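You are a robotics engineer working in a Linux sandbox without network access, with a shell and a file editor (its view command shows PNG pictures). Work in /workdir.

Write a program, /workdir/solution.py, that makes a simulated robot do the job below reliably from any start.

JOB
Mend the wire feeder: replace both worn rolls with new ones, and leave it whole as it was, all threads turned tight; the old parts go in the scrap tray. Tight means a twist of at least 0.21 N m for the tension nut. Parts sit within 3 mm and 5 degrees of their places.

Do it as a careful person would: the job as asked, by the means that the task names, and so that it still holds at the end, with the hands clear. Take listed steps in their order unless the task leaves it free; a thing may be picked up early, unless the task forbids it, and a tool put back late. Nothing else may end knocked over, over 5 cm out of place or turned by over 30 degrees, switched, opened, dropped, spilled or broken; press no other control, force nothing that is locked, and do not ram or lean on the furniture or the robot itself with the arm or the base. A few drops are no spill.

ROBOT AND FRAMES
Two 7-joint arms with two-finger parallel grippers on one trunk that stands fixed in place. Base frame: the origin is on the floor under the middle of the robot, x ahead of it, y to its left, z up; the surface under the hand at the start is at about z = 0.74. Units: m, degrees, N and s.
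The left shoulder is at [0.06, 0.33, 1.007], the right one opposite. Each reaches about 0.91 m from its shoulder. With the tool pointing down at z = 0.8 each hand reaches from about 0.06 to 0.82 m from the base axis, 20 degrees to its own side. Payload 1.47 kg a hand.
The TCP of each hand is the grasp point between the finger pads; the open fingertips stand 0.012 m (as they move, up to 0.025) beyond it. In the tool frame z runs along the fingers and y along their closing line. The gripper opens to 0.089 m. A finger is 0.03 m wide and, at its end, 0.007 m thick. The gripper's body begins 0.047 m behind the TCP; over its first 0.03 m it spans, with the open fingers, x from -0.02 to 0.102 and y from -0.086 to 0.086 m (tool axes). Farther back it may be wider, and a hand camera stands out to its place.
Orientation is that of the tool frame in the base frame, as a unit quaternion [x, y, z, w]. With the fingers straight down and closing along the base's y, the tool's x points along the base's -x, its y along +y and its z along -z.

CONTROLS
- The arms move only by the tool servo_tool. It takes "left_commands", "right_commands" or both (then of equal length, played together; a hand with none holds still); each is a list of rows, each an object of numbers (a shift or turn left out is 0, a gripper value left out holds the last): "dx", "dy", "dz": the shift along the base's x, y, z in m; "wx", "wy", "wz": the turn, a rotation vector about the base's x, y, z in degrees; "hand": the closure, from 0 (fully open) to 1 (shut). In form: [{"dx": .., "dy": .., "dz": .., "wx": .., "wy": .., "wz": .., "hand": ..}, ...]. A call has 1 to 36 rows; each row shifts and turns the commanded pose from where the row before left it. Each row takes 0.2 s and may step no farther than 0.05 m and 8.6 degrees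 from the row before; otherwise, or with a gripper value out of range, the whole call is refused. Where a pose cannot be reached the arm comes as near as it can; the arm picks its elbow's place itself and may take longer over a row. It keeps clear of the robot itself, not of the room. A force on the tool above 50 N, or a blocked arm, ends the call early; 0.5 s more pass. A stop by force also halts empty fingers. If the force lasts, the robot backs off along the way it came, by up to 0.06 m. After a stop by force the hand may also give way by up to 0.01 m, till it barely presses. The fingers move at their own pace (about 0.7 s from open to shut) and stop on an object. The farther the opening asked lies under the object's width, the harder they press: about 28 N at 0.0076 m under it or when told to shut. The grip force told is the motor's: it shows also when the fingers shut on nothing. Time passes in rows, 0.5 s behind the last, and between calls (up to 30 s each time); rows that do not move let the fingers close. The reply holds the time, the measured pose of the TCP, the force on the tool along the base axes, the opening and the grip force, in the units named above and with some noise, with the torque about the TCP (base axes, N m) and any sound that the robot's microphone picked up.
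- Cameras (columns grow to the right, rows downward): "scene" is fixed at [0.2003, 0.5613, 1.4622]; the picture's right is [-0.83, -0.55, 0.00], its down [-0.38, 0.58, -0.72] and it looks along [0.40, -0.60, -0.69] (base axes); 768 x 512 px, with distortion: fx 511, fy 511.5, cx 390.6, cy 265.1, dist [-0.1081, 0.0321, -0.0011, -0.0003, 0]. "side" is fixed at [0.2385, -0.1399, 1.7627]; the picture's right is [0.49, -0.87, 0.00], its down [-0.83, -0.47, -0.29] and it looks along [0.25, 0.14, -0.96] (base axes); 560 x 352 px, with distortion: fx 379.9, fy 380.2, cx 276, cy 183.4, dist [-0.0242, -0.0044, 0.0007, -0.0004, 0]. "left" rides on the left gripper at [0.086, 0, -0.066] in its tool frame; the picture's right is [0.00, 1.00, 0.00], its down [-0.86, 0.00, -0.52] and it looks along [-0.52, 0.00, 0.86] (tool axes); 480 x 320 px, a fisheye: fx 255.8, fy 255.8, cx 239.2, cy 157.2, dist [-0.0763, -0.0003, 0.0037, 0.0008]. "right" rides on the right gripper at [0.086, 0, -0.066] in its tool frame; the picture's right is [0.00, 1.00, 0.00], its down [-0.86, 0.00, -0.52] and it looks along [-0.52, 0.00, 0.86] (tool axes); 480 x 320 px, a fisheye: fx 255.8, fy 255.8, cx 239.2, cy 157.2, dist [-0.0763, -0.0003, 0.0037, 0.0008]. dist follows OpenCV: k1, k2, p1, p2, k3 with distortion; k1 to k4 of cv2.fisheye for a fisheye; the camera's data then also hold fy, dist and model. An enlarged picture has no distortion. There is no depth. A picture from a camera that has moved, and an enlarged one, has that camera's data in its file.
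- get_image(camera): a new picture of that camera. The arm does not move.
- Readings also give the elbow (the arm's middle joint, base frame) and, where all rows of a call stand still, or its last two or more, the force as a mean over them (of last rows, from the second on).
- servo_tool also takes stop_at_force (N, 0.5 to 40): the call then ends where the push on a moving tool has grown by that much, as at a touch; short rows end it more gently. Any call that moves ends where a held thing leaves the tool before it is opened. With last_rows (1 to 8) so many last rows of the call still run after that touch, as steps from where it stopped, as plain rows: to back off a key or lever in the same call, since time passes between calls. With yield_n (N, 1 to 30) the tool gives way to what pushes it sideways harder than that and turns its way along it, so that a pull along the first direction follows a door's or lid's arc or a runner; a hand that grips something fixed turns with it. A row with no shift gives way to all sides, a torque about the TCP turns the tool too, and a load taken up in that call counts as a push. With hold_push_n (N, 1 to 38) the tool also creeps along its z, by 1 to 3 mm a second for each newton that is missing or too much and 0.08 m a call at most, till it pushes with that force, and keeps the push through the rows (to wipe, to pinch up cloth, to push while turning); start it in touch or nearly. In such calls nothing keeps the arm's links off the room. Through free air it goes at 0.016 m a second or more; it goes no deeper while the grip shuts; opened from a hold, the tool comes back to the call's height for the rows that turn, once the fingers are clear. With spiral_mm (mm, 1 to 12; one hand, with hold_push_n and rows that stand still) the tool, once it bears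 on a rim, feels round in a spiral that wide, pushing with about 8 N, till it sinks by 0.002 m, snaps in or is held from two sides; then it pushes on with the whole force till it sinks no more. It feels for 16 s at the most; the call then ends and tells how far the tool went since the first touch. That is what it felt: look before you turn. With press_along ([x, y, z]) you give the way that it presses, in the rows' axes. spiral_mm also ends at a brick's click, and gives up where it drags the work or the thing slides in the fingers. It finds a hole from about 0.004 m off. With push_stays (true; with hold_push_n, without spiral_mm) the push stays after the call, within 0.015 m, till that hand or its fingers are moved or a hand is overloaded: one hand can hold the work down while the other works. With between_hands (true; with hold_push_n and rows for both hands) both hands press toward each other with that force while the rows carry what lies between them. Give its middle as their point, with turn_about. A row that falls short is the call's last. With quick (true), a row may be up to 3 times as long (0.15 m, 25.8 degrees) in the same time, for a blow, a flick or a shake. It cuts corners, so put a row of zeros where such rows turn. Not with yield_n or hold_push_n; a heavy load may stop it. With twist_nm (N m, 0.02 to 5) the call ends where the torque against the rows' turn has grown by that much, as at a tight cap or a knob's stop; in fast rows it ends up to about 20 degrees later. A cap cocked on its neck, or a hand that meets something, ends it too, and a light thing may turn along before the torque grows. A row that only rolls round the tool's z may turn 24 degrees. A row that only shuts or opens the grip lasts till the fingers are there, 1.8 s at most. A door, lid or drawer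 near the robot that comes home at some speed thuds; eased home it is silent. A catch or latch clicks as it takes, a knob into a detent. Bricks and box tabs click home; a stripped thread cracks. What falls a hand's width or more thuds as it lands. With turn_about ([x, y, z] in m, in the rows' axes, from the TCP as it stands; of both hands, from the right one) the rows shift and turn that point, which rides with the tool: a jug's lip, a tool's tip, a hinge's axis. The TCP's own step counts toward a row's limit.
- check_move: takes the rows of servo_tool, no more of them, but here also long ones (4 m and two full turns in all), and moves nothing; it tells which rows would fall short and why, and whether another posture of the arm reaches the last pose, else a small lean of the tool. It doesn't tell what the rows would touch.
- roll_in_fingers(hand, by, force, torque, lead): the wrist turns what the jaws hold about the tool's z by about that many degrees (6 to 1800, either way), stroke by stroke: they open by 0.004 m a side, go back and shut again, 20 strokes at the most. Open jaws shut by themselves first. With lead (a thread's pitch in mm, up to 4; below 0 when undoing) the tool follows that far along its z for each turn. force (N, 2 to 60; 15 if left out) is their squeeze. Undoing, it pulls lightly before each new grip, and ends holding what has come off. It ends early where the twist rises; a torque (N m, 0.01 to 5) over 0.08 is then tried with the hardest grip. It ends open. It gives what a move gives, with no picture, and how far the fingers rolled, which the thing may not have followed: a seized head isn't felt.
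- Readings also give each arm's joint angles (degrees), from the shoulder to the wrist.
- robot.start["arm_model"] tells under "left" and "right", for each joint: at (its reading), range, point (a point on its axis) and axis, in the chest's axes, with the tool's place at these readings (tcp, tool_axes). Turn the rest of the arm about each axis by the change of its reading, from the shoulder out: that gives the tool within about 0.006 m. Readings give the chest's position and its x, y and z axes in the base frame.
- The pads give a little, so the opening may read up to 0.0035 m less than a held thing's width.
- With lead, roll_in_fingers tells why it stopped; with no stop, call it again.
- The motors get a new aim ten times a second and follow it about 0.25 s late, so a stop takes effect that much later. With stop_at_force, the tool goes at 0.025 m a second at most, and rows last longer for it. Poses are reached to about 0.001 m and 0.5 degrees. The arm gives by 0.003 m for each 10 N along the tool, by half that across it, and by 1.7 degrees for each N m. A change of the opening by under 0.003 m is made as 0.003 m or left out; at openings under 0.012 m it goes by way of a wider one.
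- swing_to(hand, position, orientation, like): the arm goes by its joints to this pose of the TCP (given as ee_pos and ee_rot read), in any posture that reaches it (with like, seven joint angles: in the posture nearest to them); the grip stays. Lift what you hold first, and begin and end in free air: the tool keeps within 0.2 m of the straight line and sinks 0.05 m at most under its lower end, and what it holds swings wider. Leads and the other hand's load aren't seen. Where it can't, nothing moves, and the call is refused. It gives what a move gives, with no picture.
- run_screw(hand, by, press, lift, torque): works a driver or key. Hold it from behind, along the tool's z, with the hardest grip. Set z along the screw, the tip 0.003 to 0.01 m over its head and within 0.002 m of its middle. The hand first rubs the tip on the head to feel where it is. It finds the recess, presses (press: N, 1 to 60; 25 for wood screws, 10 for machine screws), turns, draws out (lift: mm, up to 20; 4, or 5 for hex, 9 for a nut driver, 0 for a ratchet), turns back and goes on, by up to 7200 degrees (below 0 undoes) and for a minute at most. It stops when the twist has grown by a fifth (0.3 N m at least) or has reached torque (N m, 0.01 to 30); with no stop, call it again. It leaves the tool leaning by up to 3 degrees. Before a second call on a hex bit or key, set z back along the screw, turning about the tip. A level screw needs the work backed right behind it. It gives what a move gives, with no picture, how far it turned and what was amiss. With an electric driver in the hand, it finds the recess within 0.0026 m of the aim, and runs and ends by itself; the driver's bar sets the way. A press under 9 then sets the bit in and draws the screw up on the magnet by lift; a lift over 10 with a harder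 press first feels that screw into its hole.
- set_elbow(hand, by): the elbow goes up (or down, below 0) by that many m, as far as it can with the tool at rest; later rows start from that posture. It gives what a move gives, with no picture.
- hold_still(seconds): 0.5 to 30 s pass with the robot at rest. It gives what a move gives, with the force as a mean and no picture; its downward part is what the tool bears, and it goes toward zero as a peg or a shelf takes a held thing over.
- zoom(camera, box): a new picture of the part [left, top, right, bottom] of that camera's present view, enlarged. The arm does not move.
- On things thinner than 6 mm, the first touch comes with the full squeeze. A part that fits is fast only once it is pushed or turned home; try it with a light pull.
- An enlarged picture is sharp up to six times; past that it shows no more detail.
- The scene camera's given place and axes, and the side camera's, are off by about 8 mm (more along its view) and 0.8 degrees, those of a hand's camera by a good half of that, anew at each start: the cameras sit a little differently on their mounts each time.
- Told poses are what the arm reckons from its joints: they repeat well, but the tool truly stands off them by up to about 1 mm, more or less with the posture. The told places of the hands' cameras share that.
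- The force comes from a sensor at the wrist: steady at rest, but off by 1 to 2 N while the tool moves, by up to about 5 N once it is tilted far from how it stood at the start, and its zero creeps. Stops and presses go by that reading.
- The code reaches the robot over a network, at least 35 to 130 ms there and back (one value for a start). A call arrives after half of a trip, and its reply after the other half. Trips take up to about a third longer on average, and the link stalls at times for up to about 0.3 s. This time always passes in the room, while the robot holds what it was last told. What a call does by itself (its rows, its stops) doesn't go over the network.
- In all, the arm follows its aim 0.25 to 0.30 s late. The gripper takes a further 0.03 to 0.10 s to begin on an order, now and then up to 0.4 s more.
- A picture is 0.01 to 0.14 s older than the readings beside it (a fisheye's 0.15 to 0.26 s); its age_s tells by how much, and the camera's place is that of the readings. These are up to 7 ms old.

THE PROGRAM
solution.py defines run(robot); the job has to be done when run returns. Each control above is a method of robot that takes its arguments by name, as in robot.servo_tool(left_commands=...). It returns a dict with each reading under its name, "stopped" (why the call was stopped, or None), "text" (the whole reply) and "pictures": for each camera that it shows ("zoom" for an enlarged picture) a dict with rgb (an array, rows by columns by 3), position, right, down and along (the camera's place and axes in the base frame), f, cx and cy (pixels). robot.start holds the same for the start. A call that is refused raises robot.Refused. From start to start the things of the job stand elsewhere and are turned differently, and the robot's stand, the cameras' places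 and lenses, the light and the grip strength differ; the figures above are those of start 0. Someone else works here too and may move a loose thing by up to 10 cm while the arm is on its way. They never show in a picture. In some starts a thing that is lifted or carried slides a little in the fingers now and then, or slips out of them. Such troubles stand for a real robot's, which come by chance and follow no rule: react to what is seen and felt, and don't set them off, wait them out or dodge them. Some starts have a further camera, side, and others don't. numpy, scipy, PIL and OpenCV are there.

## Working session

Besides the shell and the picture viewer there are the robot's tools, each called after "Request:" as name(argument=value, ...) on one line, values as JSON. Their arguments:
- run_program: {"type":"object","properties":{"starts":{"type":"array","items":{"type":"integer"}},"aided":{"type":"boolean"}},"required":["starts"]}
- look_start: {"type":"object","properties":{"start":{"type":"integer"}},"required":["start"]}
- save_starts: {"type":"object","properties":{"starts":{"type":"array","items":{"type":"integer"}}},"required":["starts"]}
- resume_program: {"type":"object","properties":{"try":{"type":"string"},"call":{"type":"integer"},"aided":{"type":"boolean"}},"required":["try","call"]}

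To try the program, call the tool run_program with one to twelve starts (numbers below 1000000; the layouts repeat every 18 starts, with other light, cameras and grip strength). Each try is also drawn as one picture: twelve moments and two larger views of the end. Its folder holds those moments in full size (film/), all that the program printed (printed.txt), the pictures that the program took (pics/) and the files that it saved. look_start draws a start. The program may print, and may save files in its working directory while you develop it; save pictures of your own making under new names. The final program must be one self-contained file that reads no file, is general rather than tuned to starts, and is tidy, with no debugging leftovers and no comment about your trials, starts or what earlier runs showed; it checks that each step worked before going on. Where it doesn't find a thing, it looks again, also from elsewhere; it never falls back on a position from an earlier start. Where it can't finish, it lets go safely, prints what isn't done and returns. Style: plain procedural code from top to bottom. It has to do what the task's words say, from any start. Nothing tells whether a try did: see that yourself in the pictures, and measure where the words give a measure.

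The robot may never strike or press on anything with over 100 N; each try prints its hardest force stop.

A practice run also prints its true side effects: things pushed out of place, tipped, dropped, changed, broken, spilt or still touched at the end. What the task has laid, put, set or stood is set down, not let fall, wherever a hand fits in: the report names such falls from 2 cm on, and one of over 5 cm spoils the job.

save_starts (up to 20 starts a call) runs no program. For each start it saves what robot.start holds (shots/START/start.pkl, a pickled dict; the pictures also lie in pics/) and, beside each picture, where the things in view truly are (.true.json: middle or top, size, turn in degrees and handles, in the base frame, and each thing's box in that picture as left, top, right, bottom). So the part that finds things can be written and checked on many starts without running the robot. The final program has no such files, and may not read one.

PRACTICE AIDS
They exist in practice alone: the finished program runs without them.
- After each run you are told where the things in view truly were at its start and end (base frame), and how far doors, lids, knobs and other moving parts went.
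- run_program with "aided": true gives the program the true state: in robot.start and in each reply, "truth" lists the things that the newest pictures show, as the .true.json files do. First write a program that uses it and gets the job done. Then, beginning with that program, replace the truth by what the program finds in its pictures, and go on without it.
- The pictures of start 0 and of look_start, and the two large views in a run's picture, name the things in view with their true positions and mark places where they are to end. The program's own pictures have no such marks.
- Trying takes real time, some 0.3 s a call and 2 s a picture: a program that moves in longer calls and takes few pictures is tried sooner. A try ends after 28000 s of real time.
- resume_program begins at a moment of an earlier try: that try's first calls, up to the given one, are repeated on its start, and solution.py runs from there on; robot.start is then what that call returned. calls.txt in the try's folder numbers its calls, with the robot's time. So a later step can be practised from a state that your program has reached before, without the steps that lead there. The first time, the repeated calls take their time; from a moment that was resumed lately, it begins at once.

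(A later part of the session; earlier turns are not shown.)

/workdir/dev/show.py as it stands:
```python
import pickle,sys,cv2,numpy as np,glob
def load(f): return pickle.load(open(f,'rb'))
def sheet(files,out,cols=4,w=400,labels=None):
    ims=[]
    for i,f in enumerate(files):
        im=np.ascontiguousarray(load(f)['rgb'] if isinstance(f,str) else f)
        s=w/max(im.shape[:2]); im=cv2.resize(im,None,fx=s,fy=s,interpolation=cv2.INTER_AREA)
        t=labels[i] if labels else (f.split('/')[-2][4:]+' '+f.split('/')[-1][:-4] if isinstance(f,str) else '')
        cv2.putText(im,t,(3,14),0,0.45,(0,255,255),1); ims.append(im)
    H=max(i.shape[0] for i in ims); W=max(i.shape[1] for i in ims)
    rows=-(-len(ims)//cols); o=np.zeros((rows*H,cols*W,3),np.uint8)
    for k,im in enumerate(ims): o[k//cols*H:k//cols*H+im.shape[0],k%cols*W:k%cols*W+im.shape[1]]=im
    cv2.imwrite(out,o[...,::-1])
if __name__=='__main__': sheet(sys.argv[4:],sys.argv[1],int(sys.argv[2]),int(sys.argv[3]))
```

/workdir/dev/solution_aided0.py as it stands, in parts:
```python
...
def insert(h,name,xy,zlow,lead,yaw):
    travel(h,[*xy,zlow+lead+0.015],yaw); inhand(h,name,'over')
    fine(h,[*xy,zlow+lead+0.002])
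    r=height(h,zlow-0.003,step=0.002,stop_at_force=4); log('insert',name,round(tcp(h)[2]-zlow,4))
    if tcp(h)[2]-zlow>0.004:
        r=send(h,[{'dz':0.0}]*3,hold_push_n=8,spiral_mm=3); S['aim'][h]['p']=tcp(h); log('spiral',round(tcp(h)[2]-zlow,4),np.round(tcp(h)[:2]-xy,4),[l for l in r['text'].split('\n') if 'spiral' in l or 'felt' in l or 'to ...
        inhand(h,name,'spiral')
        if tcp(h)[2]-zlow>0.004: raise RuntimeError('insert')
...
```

```bash
cd /workdir && sed -n '/scrap left/,$p' runs/021_start102/log.txt | head -30| cut -c1-170; grep -B3 -A25 "isn't where" runs/021_start103/log.txt | cut -c1-170; ls runs/021_start101/film
```

```text
630 > persist ===== scrap left worn roll call 411
630 > take left worn roll right -10 240
638   drift [16.9, 46.5, 21.5, 65.5, -12.2, 61.5, -24.0] [0.6622 0.0358 0.8998]
642   m066 left worn roll q1.63 [0.665  0.0402 0.8085 0.1428 0.     0.    ] d [-0.3  0.5  0.5  0.2  0.   0. ]
646   call 420 stopped in row 8 (right hand): the force on the tool changed [] [0.6636 0.0375 0.8294] [-1.3  0.1  1.6]
646 ! take the fingers met something at the left worn roll
646 > recover left worn roll
649 > search left worn roll
654   drift [-4.7, -40.8, -23.1, 138.7, -14.7, 80.1, -90.3] [ 0.2984 -0.5008  1.0285]
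660   drift [11.5, 38.1, 26.6, 61.2, -16.3, 83.9, -145.0] [0.6304 0.0396 1.0001]
663   m067 left worn roll q0.54 [ 0.694  -0.055   0.7585  1.4356  0.      0.    ] d [8.1 0.9 3.5 1.4 0.  0. ]
663   m068 left worn roll q0.39 [ 0.693   0.0387  0.7545 -2.6504  0.      0.    ] d [-1.9 -1.3 -0.5 -2.7  0.   0. ]
663   m069 left worn roll q0.37 [ 0.6889 -0.0036  0.756  -8.6252  0.      0.    ] d [ 0.   1.3  1.  -8.6  0.   0. ]
663   m070 left worn roll q0.29 [  0.6236   0.1123   0.7546 -23.3241   0.       0.    ] d [ -0.8   0.3  -0.4 -23.3   0.    0. ]
663   m071 left worn roll q1.58 [ 0.665   0.0403  0.8082 -0.0543  0.      0.    ] d [ 0.1  0.3  0.2 -0.1  0.   0. ]
663 < search True [ 0.6651  0.0403  0.808  -0.0543  0.      0.    ]
663 > take left worn roll right -10 240
674   drift [13.6, 48.4, 27.9, 64.1, -17.6, 62.9, -21.6] [0.6636 0.0367 0.9009]
679   m072 left worn roll q1.63 [0.6648 0.0399 0.8084 0.1157 0.     0.    ] d [-0.3 -0.4  0.4  0.2  0.   0. ]
684   call 443 stopped in row 8 (right hand): the force on the tool changed [] [0.6637 0.0365 0.8289] [-1.   0.1  1.3]
684 ! take the fingers met something at the left worn roll
684 > recover left worn roll
686 > search left worn roll
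691   drift [-4.6, -40.8, -23.3, 138.6, -14.7, 80.1, -90.3] [ 0.2982 -0.5008  1.028 ]
697   drift [11.2, 37.9, 26.6, 61.5, -15.7, 83.7, -145.6] [0.63   0.0402 1.    ]
700   m073 left worn roll q0.58 [ 0.6943 -0.0555  0.758   1.5489  0.      0.    ] d [ 7.1 -0.7  3.   1.5  0.   0. ]
700   m074 left worn roll q0.41 [0.6932 0.0419 0.7546 1.2347 0.     0.    ] d [-1.5  2.1 -0.4  1.2  0.   0. ]
700   m075 left worn roll q0.34 [ 0.6906 -0.0039  0.7575 -2.2376  0.      0.    ] d [ 1.9  1.3  2.5 -2.2  0.   0. ]
700   m076 left worn roll q0.22 [0.627  0.1117 0.7558 0.9055 0.     0.    ] d [ 1.3 -0.1  0.8  0.9  0.   0. ]
700   m077 left worn roll q1.57 [ 0.6651  0.0401  0.8086 -0.0481  0.      0.    ] d [ 0.4  0.4  0.6 -0.   0.   0. ]
1102 > take right nut left 0 75
1113   m105 right nut q2.25 [   0.3907   -0.0981    0.7579 -195.2875    0.        0.    ] d [ 0.1  0.7 -0.1  0.   0.   0. ]
1117   m106 right nut q0.21 [   0.3875   -0.0978    0.7638 -195.2875    0.        0.    ] d [-3.2  0.3  5.8  0.   0.   0. ]
1117 ! take the right nut isn't where it was
1117 ! slide_on the right nut isn't where it was
1117 > recover right nut
1120 > search right nut
1125   drift [34.8, -60.8, -43.8, 135.5, -37.1, 95.4, -64.4] [0.2998 0.5006 1.0301]
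1133   m107 right nut q2.38 [ 0.2904 -0.1007  0.7582  0.      0.      0.    ] d [ 0.2  0.4 -0.8  0.   0.   0. ]
1133 < search True [ 0.2905 -0.1007  0.758   0.      0.      0.    ]
1133 > take right nut right 0 0
1138   m108 right nut q1.99 [ 0.2904 -0.1021  0.7575  0.      0.      0.    ] d [-0.  -1.5 -0.5  0.   0.   0. ]
1143   m109 right nut q1.99 [ 0.2901 -0.1023  0.7579  0.      0.      0.    ] d [-0.  -0.1 -0.1  0.   0.   0. ]
1150 < take True [ 0.0002 -0.      0.0104] 0.0272
1160   m110 right nut q1.52 [   0.506    -0.0913    0.8834 -179.9997    0.        0.    ] d [-1.   0.4  0.3  0.   0.   0. ]
1160 < check_grip [ 0.0002 -0.0004  0.0096] 0. 0.0272
1164   call 804 stopped in row 8 (right hand): the force on the tool changed [] [ 0.5073 -0.0913  0.8707] [0.  0.2 0.7]
1164 < slide_on right nut [   0.0005    0.0005    0.0081 -179.8284    0.        0.    ]
1164 > let_go right nut [ 0.507  -0.0913  0.8605 -0.1712  0.      0.    ] tcp [ 0.5073 -0.0913  0.8707] held at [   0.5075   -0.0909    0.8611 -179.9997    0.        0.  
1168   m111 right nut q2.07 [ 0.5071 -0.0912  0.8607 -0.1712  0.      0.    ] d [0.1 0.1 0.2 0.  0.  0. ]
1168 > persist ===== tighten right nut call 808
1176   m112 right nut q1.96 [ 0.5071 -0.0912  0.8602 -0.1712  0.      0.    ] d [-0.   0.1 -0.5  0.   0.   0. ]
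1279   call 865 stopped in row 3 (right hand): the torque grew by the amount [] [ 0.5069 -0.0913  0.8637] [-0.4 -0.1  0.6]
1279   roll -180 -0.11 [ 0.5069 -0.0913  0.8637]
1280   roll -2 0.17 [ 0.5069 -0.0913  0.8637]
1281   roll -2 0.14 [ 0.5069 -0.0913  0.8637]
1282   roll -2 0.11 [ 0.5069 -0.0913  0.8637]
1282   roll -2 0.07 [ 0.5069 -0.0913  0.8637]
1283   roll -2 0.08 [ 0.5069 -0.0913  0.8637]
1284   roll -2 0.01 [ 0.5069 -0.0913  0.8637]
00_0s.png
01_47s.png
02_93s.png
03_152s.png
04_243s.png
05_376s.png
06_608s.png
07_752s.png
08_925s.png
09_1144s.png
10_1409s.png
11_1655s.png
```

```bash
cd /workdir && cat > dev/mj.py <<'E'
import sys,cv2; sys.path.insert(0,'/workdir/dev')
from show import sheet
# mj.py out cols width run:num,num ...
ims=[];labs=[]
for a in sys.argv[4:]:
    r,ns=a.split(':')
    for n in ns.split(','):
        ims.append(cv2.imread(f'/workdir/runs/{r}/m{int(n):03d}.jpg')[...,::-1]); labs.append(r+' m'+n)
sheet(ims,sys.argv[1],int(sys.argv[2]),int(sys.argv[3]),labs)
E
python dev/mj.py /tmp/a.png 3 480 021_start102:66,71 021_start101:89,93,61,62
```

```text
(no output)
```

View /tmp/a.png

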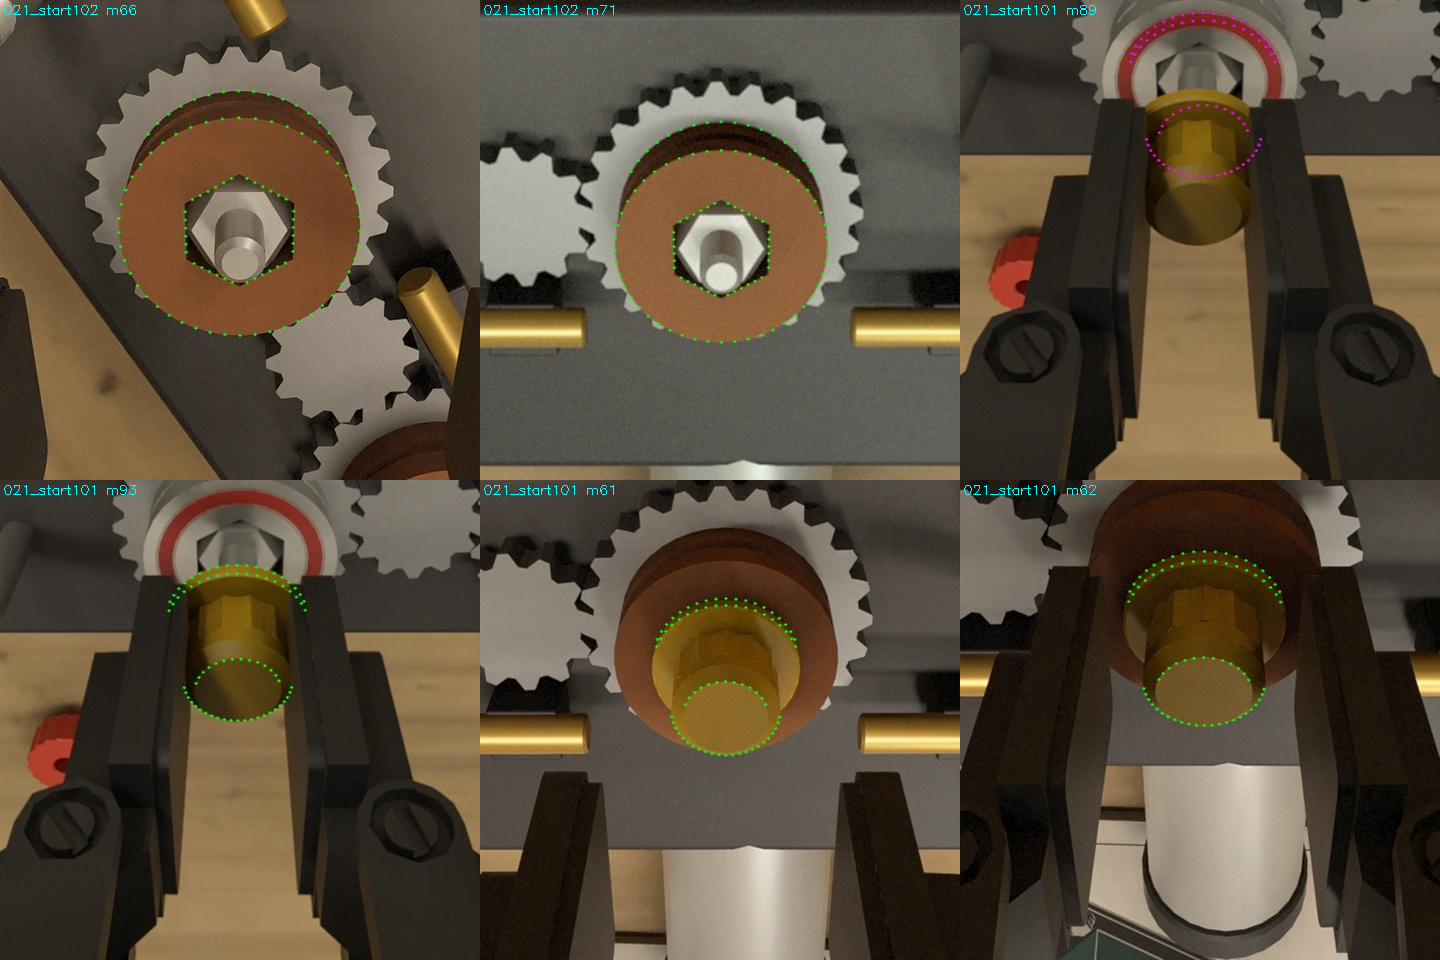

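```bash
cd /workdir && sed -n 712,724p runs/021_start101/calls.txt | cut -c1-260; cat > solution.py <<'E'
import numpy as np, cv2
from scipy.spatial.transform import Rotation as R
def run(robot):
    print(robot.start['right_ee_pos'], robot.start['left_ee_pos'], robot.start['right_wrist_force'], robot.start['right_torque'])
    # left hand: camera looking horizontally-ish at the feeder from the left side
    def look(pos, yaw, lean, tag, box):
        q=R.from_euler("ZY",[yaw,180-lean],degrees=True).as_quat().tolist()
        try: robot.swing_to(hand='left',position=pos,orientation=q)
        except robot.Refused as e: print(e); return
        robot.hold_still(seconds=0.5)
        cv2.imwrite(tag+'.png',robot.get_image(camera='left')['pictures']['left']['rgb'][...,::-1])
        cv2.imwrite(tag+'z.png',robot.zoom(camera='left',box=box)['pictures']['zoom']['rgb'][...,::-1])
    look([0.45,0.36,0.9],-90,50,'a0',[140,40,340,240])
    look([0.51,0.25,0.82],-90,55,'a',[140,40,340,240])
    look([0.40,0.20,0.80],-40,55,'b',[140,40,340,240])
    r=robot.hold_still(seconds=2); print(r['text'])
    for i in range(8):
        r=robot.hold_still(seconds=0.5); print(r['right_torque'], r['right_wrist_force'])
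    for i in range(8):
        r=robot.servo_tool(right_commands=[{}]*4); print(r['right_torque'], r['right_wrist_force'])
E
```

```text
712 996.0 s servo_tool
713 998.4 s servo_tool
714 999.7 s swing_to
715 1000.9 s servo_tool
716 1002.0 s hold_still
717 1002.1 s get_image
718 1003.7 s servo_tool
719 1004.7 s servo_tool
720 1008.4 s servo_tool
721 1009.2 s servo_tool
722 1010.1 s servo_tool
723 1010.9 s servo_tool
724 1011.8 s servo_tool
```

Request:
resume_program(try="021_start101", call=720)

```text
start 101: the program ran to its end; ended at 1044 s after 29 calls; force stops 0; side effects: wf bridge is still touched; picture: runs/022_start101/film.png
truly, at the start (base frame, m): new roll middle [0.658, 0.341, 0.747], turned 51.0 degrees; new roll middle [0.433, 0.252, 0.747], turned 137.0 degrees; pressure bridge middle [0.531, 0.05, 0.821], turned -90.0 degrees; roll cap middle [0.515, 0.09, 0.817], turned -90.0 degrees; roll cap middle [0.515, 0.01, 0.817], turned -90.0 degrees; tension nut middle [0.507, 0.142, 0.844], turned -90.0 degrees; tension nut middle [0.507, -0.042, 0.844], turned -90.0 degrees; worn roll middle [0.515, 0.09, 0.801], turned -90.0 degrees; worn roll middle [0.515, 0.01, 0.801], turned -90.0 degrees; scrap top [0.515, -0.233, 0.744], turned -112.0 degrees; scrap tray middle [0.515, -0.233, 0.757], turned -112.0 degrees; leaflet middle [0.75, 0.056, 0.873], turned -93.0 degrees
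truly, at the end (base frame, m): new roll middle [0.515, 0.01, 0.801], turned -150.0 degrees; new roll middle [0.515, 0.09, 0.801], turned 150.0 degrees; pressure bridge middle [0.531, 0.05, 0.863], turned -90.0 degrees; roll cap middle [0.515, 0.09, 0.817], turned 76.0 degrees; roll cap middle [0.515, 0.01, 0.817], turned 0.0 degrees; tension nut middle [0.391, 0.15, 0.749], turned 24.0 degrees; tension nut middle [0.391, -0.05, 0.749], turned -88.0 degrees; worn roll middle [0.501, -0.263, 0.751], turned -112.0 degrees; worn roll middle [0.524, -0.208, 0.751], turned 68.0 degrees; scrap top [0.515, -0.233, 0.744], turned -112.0 degrees; leaflet middle [0.75, 0.056, 0.873], turned -93.0 degrees; scrap tray middle [0.515, -0.233, 0.757], turned -112.0 degrees
[0.5305, 0.0496, 0.907] [0.3, 0.4999, 1.0297] [-0.1, 1.2, -4.2] [-0.16, 0.06, -0.01]
time: 1023.7
left_ee_pos: [0.4004, 0.2002, 0.8002]
left_ee_rot: [0.304, 0.832, -0.16, 0.435]
left_wrist_force: [0.0, 0.3, -0.6]
left_mean force: [-0.01, 0.2, -0.7]
left_torque: [-0.12, -0.01, 0.08]
left_finger_gap: 0.03
left_grasp_force: 0.0
left_joint angles: [25.1, -4.5, -14.5, 166.1, 141.7, 39.4, 12.7]
left_elbow: [0.091, 0.33, 1.303]
right_ee_pos: [0.5307, 0.0495, 0.9071]
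right_ee_rot: [-0.001, 1.0, -0.001, 0.004]
right_wrist_force: [-0.3, 1.3, -4.9]
right_mean force: [-0.3, 1.19, -4.82]
right_torque: [-0.15, 0.03, -0.01]
right_finger_gap: 0.0441
right_grasp_force: 27.5
right_joint angles: [37.1, 28.7, 2.5, 88.1, -1.7, 62.9, -140.1]
right_elbow: [0.208, -0.216, 1.239]
chest position: [-0.0, -0.0001, 1.0072]
chest axes: [[1.0, 0.0, -0.0001], [0.0, 1.0, 0.0], [0.0001, 0.0, 1.0]]
[-0.16, 0.01, -0.03] [-0.5, 1.2, -4.8]
[-0.12, 0.04, -0.03] [-0.4, 1.0, -4.6]
[-0.11, 0.0, -0.01] [-0.4, 1.1, -4.7]
[-0.08, 0.03, -0.02] [-0.3, 1.2, -4.8]
[-0.08, 0.03, -0.02] [-0.2, 1.2, -5.0]
[-0.12, 0.04, -0.01] [-0.1, 1.2, -4.8]
[-0.15, 0.07, -0.03] [-0.1, 1.4, -4.8]
[-0.08, 0.02, -0.01] [-0.1, 1.3, -5.0]
[-0.11, 0.01, 0.0] [-0.2, 1.1, -4.9]
[-0.07, 0.03, -0.01] [-0.3, 1.0, -4.7]
[-0.09, 0.05, -0.03] [-0.3, 1.0, -5.0]
[-0.07, 0.05, -0.02] [0.0, 1.2, -5.0]
[-0.13, 0.07, -0.03] [-0.2, 1.1, -4.8]
[-0.15, 0.05, -0.03] [-0.2, 1.2, -4.7]
[-0.14, 0.06, -0.03] [-0.2, 1.1, -4.8]
[-0.06, 0.03, 0.0] [-0.2, 1.1, -5.0]
```

```bash
cd /workdir && python - <<'E'
import sys,cv2; sys.path.insert(0,'dev')
from show import sheet
fs=['a0','a','b','a0z','az','bz']
sheet([cv2.imread(f'runs/022_start101/{f}.png')[...,::-1] for f in fs],'/tmp/a.png',3,560,fs)
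E
```

```text
(no output)
```

View /tmp/a.png

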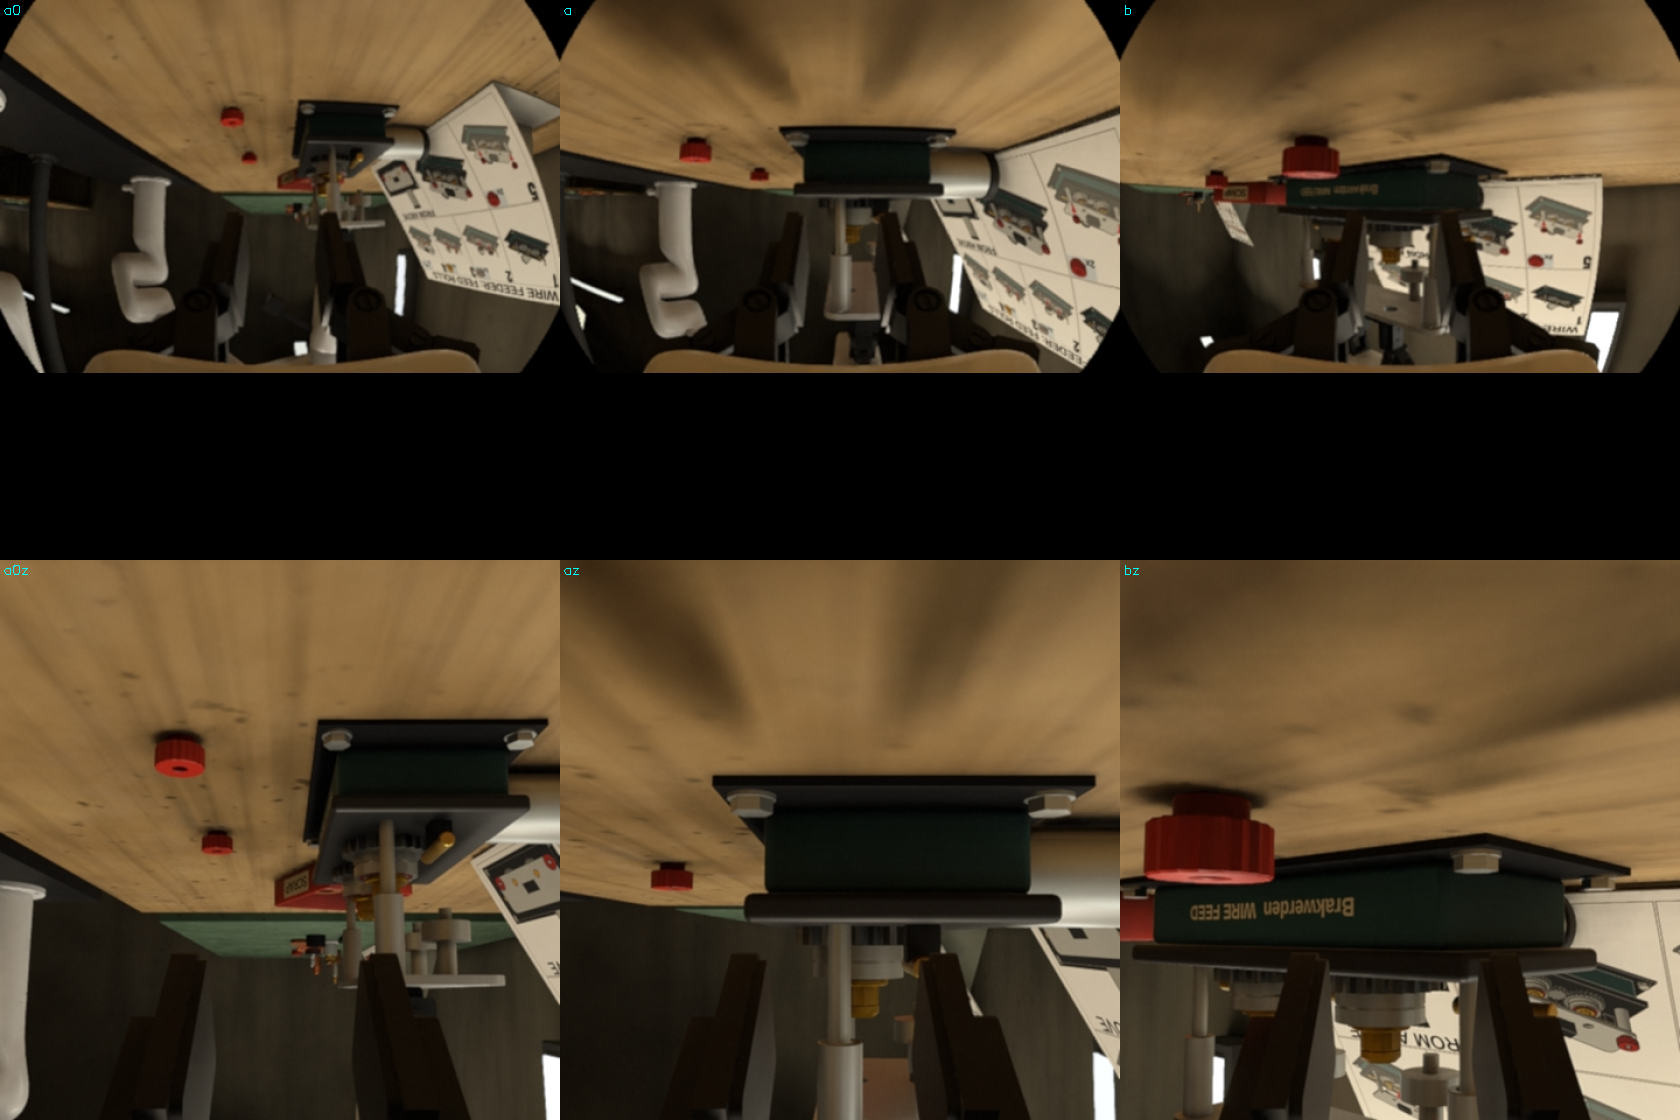

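```bash
cd /workdir && cat > solution.py <<'E'
import numpy as np, cv2
from scipy.spatial.transform import Rotation as R
def run(robot):
    def show(tag,r):
        e=(R.from_quat(r['right_ee_rot'])*R.from_quat([0,1,0,0]).inv()).as_rotvec(degrees=True)
        print(tag, r['right_ee_pos'], np.round(e,2), r.get('right_mean force') or r['right_wrist_force'], r['right_torque'], (r['stopped'] or '')[:20])
    def mv(tag,n=1,**k):
        r=robot.servo_tool(right_commands=[{a:b/n for a,b in k.items()}]*n+[{}]*3); show(tag,r); return r
    show('start',robot.hold_still(seconds=1))
    for i in range(10): 
        r=mv('down',dz=-0.0006)
        if r['right_wrist_force'][2]>10: break
    mv('up',4,dz=0.012)
    for i in range(8): mv('y+',dy=0.0003)
    for i in range(10): mv('y-',dy=-0.0003)
E
```

```text
(no output)
```

Request:
resume_program(try="021_start101", call=720)

```text
start 101: the program ran to its end; ended at 1052 s after 30 calls; force stops 0; side effects: wf bridge is still touched; picture: runs/023_start101/film.png
truly, at the start (base frame, m): new roll middle [0.658, 0.341, 0.747], turned 51.0 degrees; new roll middle [0.433, 0.252, 0.747], turned 137.0 degrees; pressure bridge middle [0.531, 0.05, 0.821], turned -90.0 degrees; roll cap middle [0.515, 0.09, 0.817], turned -90.0 degrees; roll cap middle [0.515, 0.01, 0.817], turned -90.0 degrees; tension nut middle [0.507, 0.142, 0.844], turned -90.0 degrees; tension nut middle [0.507, -0.042, 0.844], turned -90.0 degrees; worn roll middle [0.515, 0.09, 0.801], turned -90.0 degrees; worn roll middle [0.515, 0.01, 0.801], turned -90.0 degrees; scrap top [0.515, -0.233, 0.744], turned -112.0 degrees; scrap tray middle [0.515, -0.233, 0.757], turned -112.0 degrees; leaflet middle [0.75, 0.056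, 0.873], turned -93.0 degrees
truly, at the end (base frame, m): new roll middle [0.515, 0.01, 0.801], turned -150.0 degrees; new roll middle [0.515, 0.09, 0.801], turned 150.0 degrees; pressure bridge middle [0.531, 0.049, 0.869], turned -90.0 degrees; roll cap middle [0.515, 0.09, 0.817], turned 76.0 degrees; roll cap middle [0.515, 0.01, 0.817], turned 0.0 degrees; tension nut middle [0.391, 0.15, 0.749], turned 24.0 degrees; tension nut middle [0.391, -0.05, 0.749], turned -88.0 degrees; worn roll middle [0.501, -0.263, 0.751], turned -112.0 degrees; worn roll middle [0.524, -0.208, 0.751], turned 68.0 degrees; scrap top [0.515, -0.233, 0.744], turned -112.0 degrees; leaflet middle [0.75, 0.056, 0.873], turned -93.0 degrees; scrap tray middle [0.515, -0.233, 0.757], turned -112.0 degrees
own [0.5305, 0.0497, 0.9068] [-0.34 -0.34  0.11] [-0.04, 1.35, -2.49] [-0.26, 0.09, -0.01] 
down [0.5305, 0.0499, 0.9067] [-0.46 -0.34  0.11] [0.51, 1.88, -1.54] [-0.27, 0.06, 0.0] 
down [0.5305, 0.0504, 0.9065] [-0.46 -0.34  0.11] [0.72, 2.06, 0.39] [-0.38, 0.1, 0.0] 
down [0.5305, 0.0504, 0.9065] [-0.46 -0.34  0.11] [1.17, 2.68, 1.04] [-0.33, 0.09, -0.03] 
down [0.5307, 0.0506, 0.9061] [-0.57 -0.46  0.11] [1.21, 2.61, 2.1] [-0.46, 0.11, 0.01] 
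down [0.5307, 0.0506, 0.9061] [-0.57 -0.46  0.11] [1.29, 2.7, 2.1] [-0.43, 0.09, 0.0] 
down [0.5308, 0.0505, 0.9057] [-0.57 -0.34  0.11] [1.14, 2.52, 2.26] [-0.43, 0.12, 0.01] 
down [0.5308, 0.0506, 0.9055] [-0.57 -0.57  0.11] [1.79, 3.15, 3.28] [-0.46, 0.1, 0.0] 
down [0.5308, 0.0506, 0.9055] [-0.57 -0.57  0.11] [1.88, 3.28, 3.28] [-0.48, 0.09, -0.01] 
up [0.531, 0.0498, 0.9129] [ 0.   -0.34  0.  ] [0.45, 1.02, -5.45] [-0.12, 0.08, -0.01] 
y+ [0.531, 0.0499, 0.9131] [ 0.   -0.34  0.  ] [0.43, 0.76, -5.53] [-0.11, 0.09, -0.01] 
y+ [0.531, 0.0499, 0.9131] [ 0.   -0.34  0.  ] [0.46, 0.77, -5.54] [-0.1, 0.1, -0.01] 
y+ [0.5303, 0.0506, 0.9127] [ 0.   -0.34  0.  ] [0.3, 0.79, -5.37] [-0.12, 0.04, -0.01] 
y+ [0.5303, 0.0506, 0.9128] [ 0.   -0.34  0.  ] [0.32, 0.82, -5.35] [-0.13, 0.04, -0.01] 
y+ [0.5312, 0.051, 0.9134] [-0.11 -0.23  0.  ] [-0.21, 0.05, -5.32] [-0.12, 0.08, 0.02] 
y+ [0.5305, 0.0515, 0.9133] [-0.23 -0.34  0.  ] [0.2, -1.01, -5.25] [-0.18, 0.03, 0.03] 
y+ [0.5305, 0.0515, 0.9133] [-0.23 -0.34  0.  ] [0.19, -1.29, -5.35] [-0.19, 0.05, 0.03] 
y+ [0.5305, 0.0515, 0.9133] [-0.23 -0.34  0.  ] [0.21, -1.36, -5.4] [-0.19, 0.04, 0.01] 
y- [0.5305, 0.0515, 0.9133] [-0.23 -0.34  0.  ] [0.22, -1.32, -5.45] [-0.19, 0.05, 0.01] 
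y- [0.5305, 0.0515, 0.9133] [-0.23 -0.34  0.  ] [0.23, -1.33, -5.45] [-0.19, 0.03, 0.01] 
y- [0.5305, 0.0515, 0.9133] [-0.23 -0.34  0.  ] [0.22, -1.36, -5.41] [-0.21, 0.03, 0.01] 
y- [0.5305, 0.0513, 0.9131] [-0.11 -0.34  0.  ] [0.37, -0.39, -5.19] [-0.11, 0.02, 0.01] 
y- [0.5305, 0.0513, 0.913] [ 0.   -0.34  0.  ] [0.25, -0.01, -5.29] [-0.09, 0.05, 0.01] 
y- [0.531, 0.0506, 0.913] [ 0.   -0.34  0.  ] [0.12, 0.26, -5.64] [-0.06, 0.04, -0.01] 
y- [0.531, 0.0506, 0.913] [ 0.   -0.34  0.  ] [0.15, 0.25, -5.68] [-0.03, 0.05, -0.01] 
y- [0.5302, 0.05, 0.9129] [ 0.   -0.34  0.  ] [0.25, 0.42, -5.65] [-0.07, 0.07, -0.01] 
y- [0.5301, 0.0501, 0.9129] [ 0.   -0.34  0.  ] [0.26, 0.44, -5.63] [-0.07, 0.08, -0.01] 
y- [0.5306, 0.0492, 0.9131] [ 0.   -0.34  0.  ] [0.23, 0.67, -5.38] [-0.06, 0.07, -0.02]
```

```bash
cd /workdir && cat > solution.py <<'E'
import numpy as np, cv2
from scipy.spatial.transform import Rotation as R
def run(robot):
    def show(tag,r):
        e=(R.from_quat(r['right_ee_rot'])*R.from_quat([0,1,0,0]).inv()).as_rotvec(degrees=True)
        print(tag, r['right_ee_pos'], np.round(e,2), r.get('right_mean force') or r['right_wrist_force'], r['right_torque'], (r['stopped'] or '')[:20])
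    def mv(tag,n=1,**k):
        r=robot.servo_tool(right_commands=[{a:b/n for a,b in k.items()}]*n+[{}]*2); show(tag,r); return r
    mv('down',dz=-0.0015)
    p=np.zeros(2)
    for a in np.radians(np.arange(0,361,45)):
        q=0.0015*np.array([np.cos(a),np.sin(a)]); mv('c%d'%np.degrees(a),dx=float(q[0]-p[0]),dy=float(q[1]-p[1])); p=q
    mv('mid',dx=float(-p[0]))
    mv('yaw+',2,wz=0.8); mv('yaw-',4,wz=-1.6); mv('yaw0',2,wz=0.8)
    mv('down',dz=-0.0015)
    mv('down',dz=-0.0015)
E
```

```text
(no output)
```

Request:
resume_program(try="021_start101", call=720)

```text
start 101: the program ran to its end; ended at 1029 s after 16 calls; force stops 0; side effects: wf bridge is still touched; picture: runs/024_start101/film.png
truly, at the start (base frame, m): new roll middle [0.658, 0.341, 0.747], turned 51.0 degrees; new roll middle [0.433, 0.252, 0.747], turned 137.0 degrees; pressure bridge middle [0.531, 0.05, 0.821], turned -90.0 degrees; roll cap middle [0.515, 0.09, 0.817], turned -90.0 degrees; roll cap middle [0.515, 0.01, 0.817], turned -90.0 degrees; tension nut middle [0.507, 0.142, 0.844], turned -90.0 degrees; tension nut middle [0.507, -0.042, 0.844], turned -90.0 degrees; worn roll middle [0.515, 0.09, 0.801], turned -90.0 degrees; worn roll middle [0.515, 0.01, 0.801], turned -90.0 degrees; scrap top [0.515, -0.233, 0.744], turned -112.0 degrees; scrap tray middle [0.515, -0.233, 0.757], turned -112.0 degrees; leaflet middle [0.75, 0.056, 0.873], turned -93.0 degrees
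truly, at the end (base frame, m): new roll middle [0.515, 0.01, 0.801], turned -150.0 degrees; new roll middle [0.515, 0.09, 0.801], turned 150.0 degrees; pressure bridge middle [0.531, 0.05, 0.859], turned -90.0 degrees; roll cap middle [0.515, 0.09, 0.817], turned 76.0 degrees; roll cap middle [0.515, 0.01, 0.817], turned 0.0 degrees; tension nut middle [0.391, 0.15, 0.749], turned 24.0 degrees; tension nut middle [0.391, -0.05, 0.749], turned -88.0 degrees; worn roll middle [0.501, -0.263, 0.751], turned -112.0 degrees; worn roll middle [0.524, -0.208, 0.751], turned 68.0 degrees; scrap top [0.515, -0.233, 0.744], turned -112.0 degrees; leaflet middle [0.75, 0.056, 0.873], turned -93.0 degrees; scrap tray middle [0.515, -0.233, 0.757], turned -112.0 degrees
down [0.5305, 0.0498, 0.9068] [-0.34 -0.34  0.11] [0.01, 1.37, -2.34] [-0.22, 0.09, 0.0] 
c0 [0.5311, 0.05, 0.9067] [-0.34 -0.11  0.11] [-1.74, 1.92, -1.76] [-0.29, 0.23, -0.05] 
c45 [0.5313, 0.0502, 0.9066] [-0.34 -0.23  0.11] [-2.16, 0.64, -3.03] [-0.26, 0.18, -0.01] 
c90 [0.5309, 0.0508, 0.9061] [-0.57 -0.46  0.11] [0.03, 0.2, -2.45] [-0.4, 0.04, 0.03] 
c135 [0.5295, 0.0508, 0.9058] [-0.11 -0.57  0.  ] [1.11, 0.24, -5.21] [-0.13, 0.04, -0.07] 
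c180 [0.5296, 0.0499, 0.9064] [ 0.34 -0.46  0.  ] [1.82, 0.58, -5.36] [-0.08, -0.04, -0.04] 
c225 [0.5294, 0.0493, 0.9062] [ 0.46 -0.46  0.  ] [2.34, 2.31, -5.55] [0.03, -0.1, -0.03] 
c270 [0.5303, 0.0489, 0.9056] [ 0.34 -0.23  0.  ] [0.24, 1.97, -5.21] [0.01, 0.03, -0.04] 
c315 [0.5314, 0.0494, 0.905] [0.46 0.   0.  ] [-1.79, 1.79, -5.0] [0.07, 0.12, -0.04] 
c360 [0.5316, 0.0498, 0.9054] [0.23 0.11 0.  ] [-2.25, 0.87, -5.78] [-0.08, 0.17, -0.02] 
mid [0.5315, 0.0499, 0.9054] [ 0.34 -0.11  0.  ] [-1.48, 0.74, -5.09] [-0.07, 0.11, -0.03] 
yaw+ [0.5306, 0.0501, 0.9054] [ 0.11 -0.11  0.46] [-0.96, 1.41, -5.99] [-0.01, 0.02, -0.26] 
yaw- [0.5306, 0.0501, 0.9055] [ 0.   -0.11 -0.34] [0.11, 0.88, -5.84] [-0.09, 0.0, 0.26] 
yaw0 [0.5307, 0.05, 0.9055] [ 0.    0.   -0.34] [0.04, 0.7, -5.4] [-0.08, 0.07, 0.0] 
down [0.5308, 0.0499, 0.9043] [ 0.   -0.11 -0.34] [0.21, 0.71, -5.09] [-0.09, 0.06, 0.0] 
down [0.5308, 0.0501, 0.903] [ 0.    0.   -0.34] [-0.06, 0.74, -5.06] [-0.1, 0.05, 0.0]
```

```bash
cd /workdir && for r in 100 101 103; do grep -E "tighten|roll -|torque grew" runs/021_start$r/log.txt | awk '{ if ($2=="roll") printf "%s ", $4; else print "\n" substr($0,1,150)}'; done; grep -n "roll\|twist\|torque" dev/solution_aided0.py | head -40
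```

```text
1155 > persist ===== tighten left nut call 827

1266   call 889 stopped in row 3 (left hand): the torque grew by the amount  [] [0.5569 0.1923 0.8635] [-0.6  0.3  0.8]
-0.11 0.17 0.22 0.22 0.24 0.21 0.15 0.19 0.3 0.23 0.34 0.31 
1317 > persist ===== tighten right nut call 930

1430   call 992 stopped in row 3 (left hand): the torque grew by the amount  [] [0.5578 0.0083 0.8631] [1.3 0.7 0.4]
-0.11 0.12 0.19 0.16 0.18 0.29 0.26 0.34 0.38 
1363 > persist ===== tighten left nut call 1015

1473   call 1077 stopped in row 3 (left hand): the torque grew by the amount  [] [0.5067 0.1419 0.8631] [ 0.2  1.5 -0.2]
-0.11 0.21 0.21 0.23 0.22 0.26 0.32 0.34 
1517 > persist ===== tighten right nut call 1117

1636   call 1182 stopped in row 3 (right hand): the torque grew by the amount [] [ 0.5072 -0.0422  0.8634] [-0.1  1.6 -1.2]
-0.18 0.16 0.13 0.2 0.18 0.25 0.27 0.25 0.29 0.33 0.31 
976 > persist ===== tighten left nut call 683

1090   call 743 stopped in row 3 (left hand): the torque grew by the amount  [] [0.5073 0.0923 0.8641] [ 0.5 -0.8  0.6]
-0.08 0.2 0.23 0.16 0.21 0.19 0.23 0.27 0.33 0.28 0.33 0.34 
1168 > persist ===== tighten right nut call 808

1279   call 865 stopped in row 3 (right hand): the torque grew by the amount [] [ 0.5069 -0.0913  0.8637] [-0.4 -0.1  0.6]
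-0.11 0.17 0.14 0.11 0.07 0.08 0.01 0.18 0.19 0.18 0.22 0.24 0.27 0.25 0.28 0.34 0.34 122:KIND={'tension nut':(0.028,0.018,0.028),'roll cap':(0.018,0.017,0.0295),'new roll':(0.04,0.014,0.0275),'worn roll':(0.04,0.014,0.0275)}
199:    new=[t for t in seen.values() if t['name']=='new roll']; tray=[t for t in seen.values() if t['name']=='scrap tray'][0]
225:        height(h,0.8375,step=0.01,stop_at_force=5); jaws(h,0); inhand(h,'roll cap','gripped')
226:        r=shift(h,[0,0,0.025],step=0.003); log('cap off',[l for l in r['text'].split('\n') if 'heard' in l]); inhand(h,'roll cap','off')
227:        put(h,'roll cap','cap%d'%i,spot([h],P),TABLE+0.0295)
232:        height(h,0.8215,step=0.01,stop_at_force=5); jaws(h,0); inhand(h,'worn roll','gripped')
233:        r=shift(h,[0,0,0.03],step=0.003); inhand(h,'worn roll','off')
235:            put(h,'worn roll','worn',RL,TABLE+0.0275); h='right'; use(h); pick(h,'worn roll','worn')
240:        put(h,'worn roll','scrap%d'%i,T+(1 if i else -1)*0.03*np.array([math.cos(a),math.sin(a)])-[0.025*(T[0]>0.7),0],TABLE+0.0315,yaw=t['yaw'] if T[1]<0 else t['yaw']+180)
245:            h=nearest(p); use(h); pick(h,'new roll',key); put(h,'new roll',key,RL,TABLE+0.0275); hs=[nearest(P)]
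247:        z=pick(h,'new roll',key,hexto=90*SIDE[h])
248:        insert(h,'new roll',P,0.794+z,0.014,90*SIDE[h]); jaws(h,0.052); shift(h,[0,0,0.05]); closeup(h,[*P,0.808],0.034,'new_on'); log(true('new roll',P))
250:        h=nearest(P); use(h); z=pick(h,'roll cap','cap%d'%i)
251:        insert(h,'roll cap',P,0.809+z,0.009,0)
255:        log('snap',heard,force(h),round(tcp(h)[2]-z,4)); S['aim'][h]['p']=S['aim'][h]['p'].copy(); height(h,tcp(h)[2]); jaws(h,0.028); shift(h,[0,0,0.05]); closeup(h,[*P,0.815],0.03,'cap_back'); log(true('roll cap',P))
277:            trust(h); n=9 if k<10 else 22; dz=z-S['aim'][h]['p'][2]; r=send(h,[{'wz':-180/n,'dz':float(dz/n)}]*n,twist_nm=0.15); S['aim'][h]['yaw']=y0-180; S['aim'][h]['p'][2]=z
282:            r=send(h,[{'wz':-2.0}]); ts.append(r[h+'_torque'][2])
```

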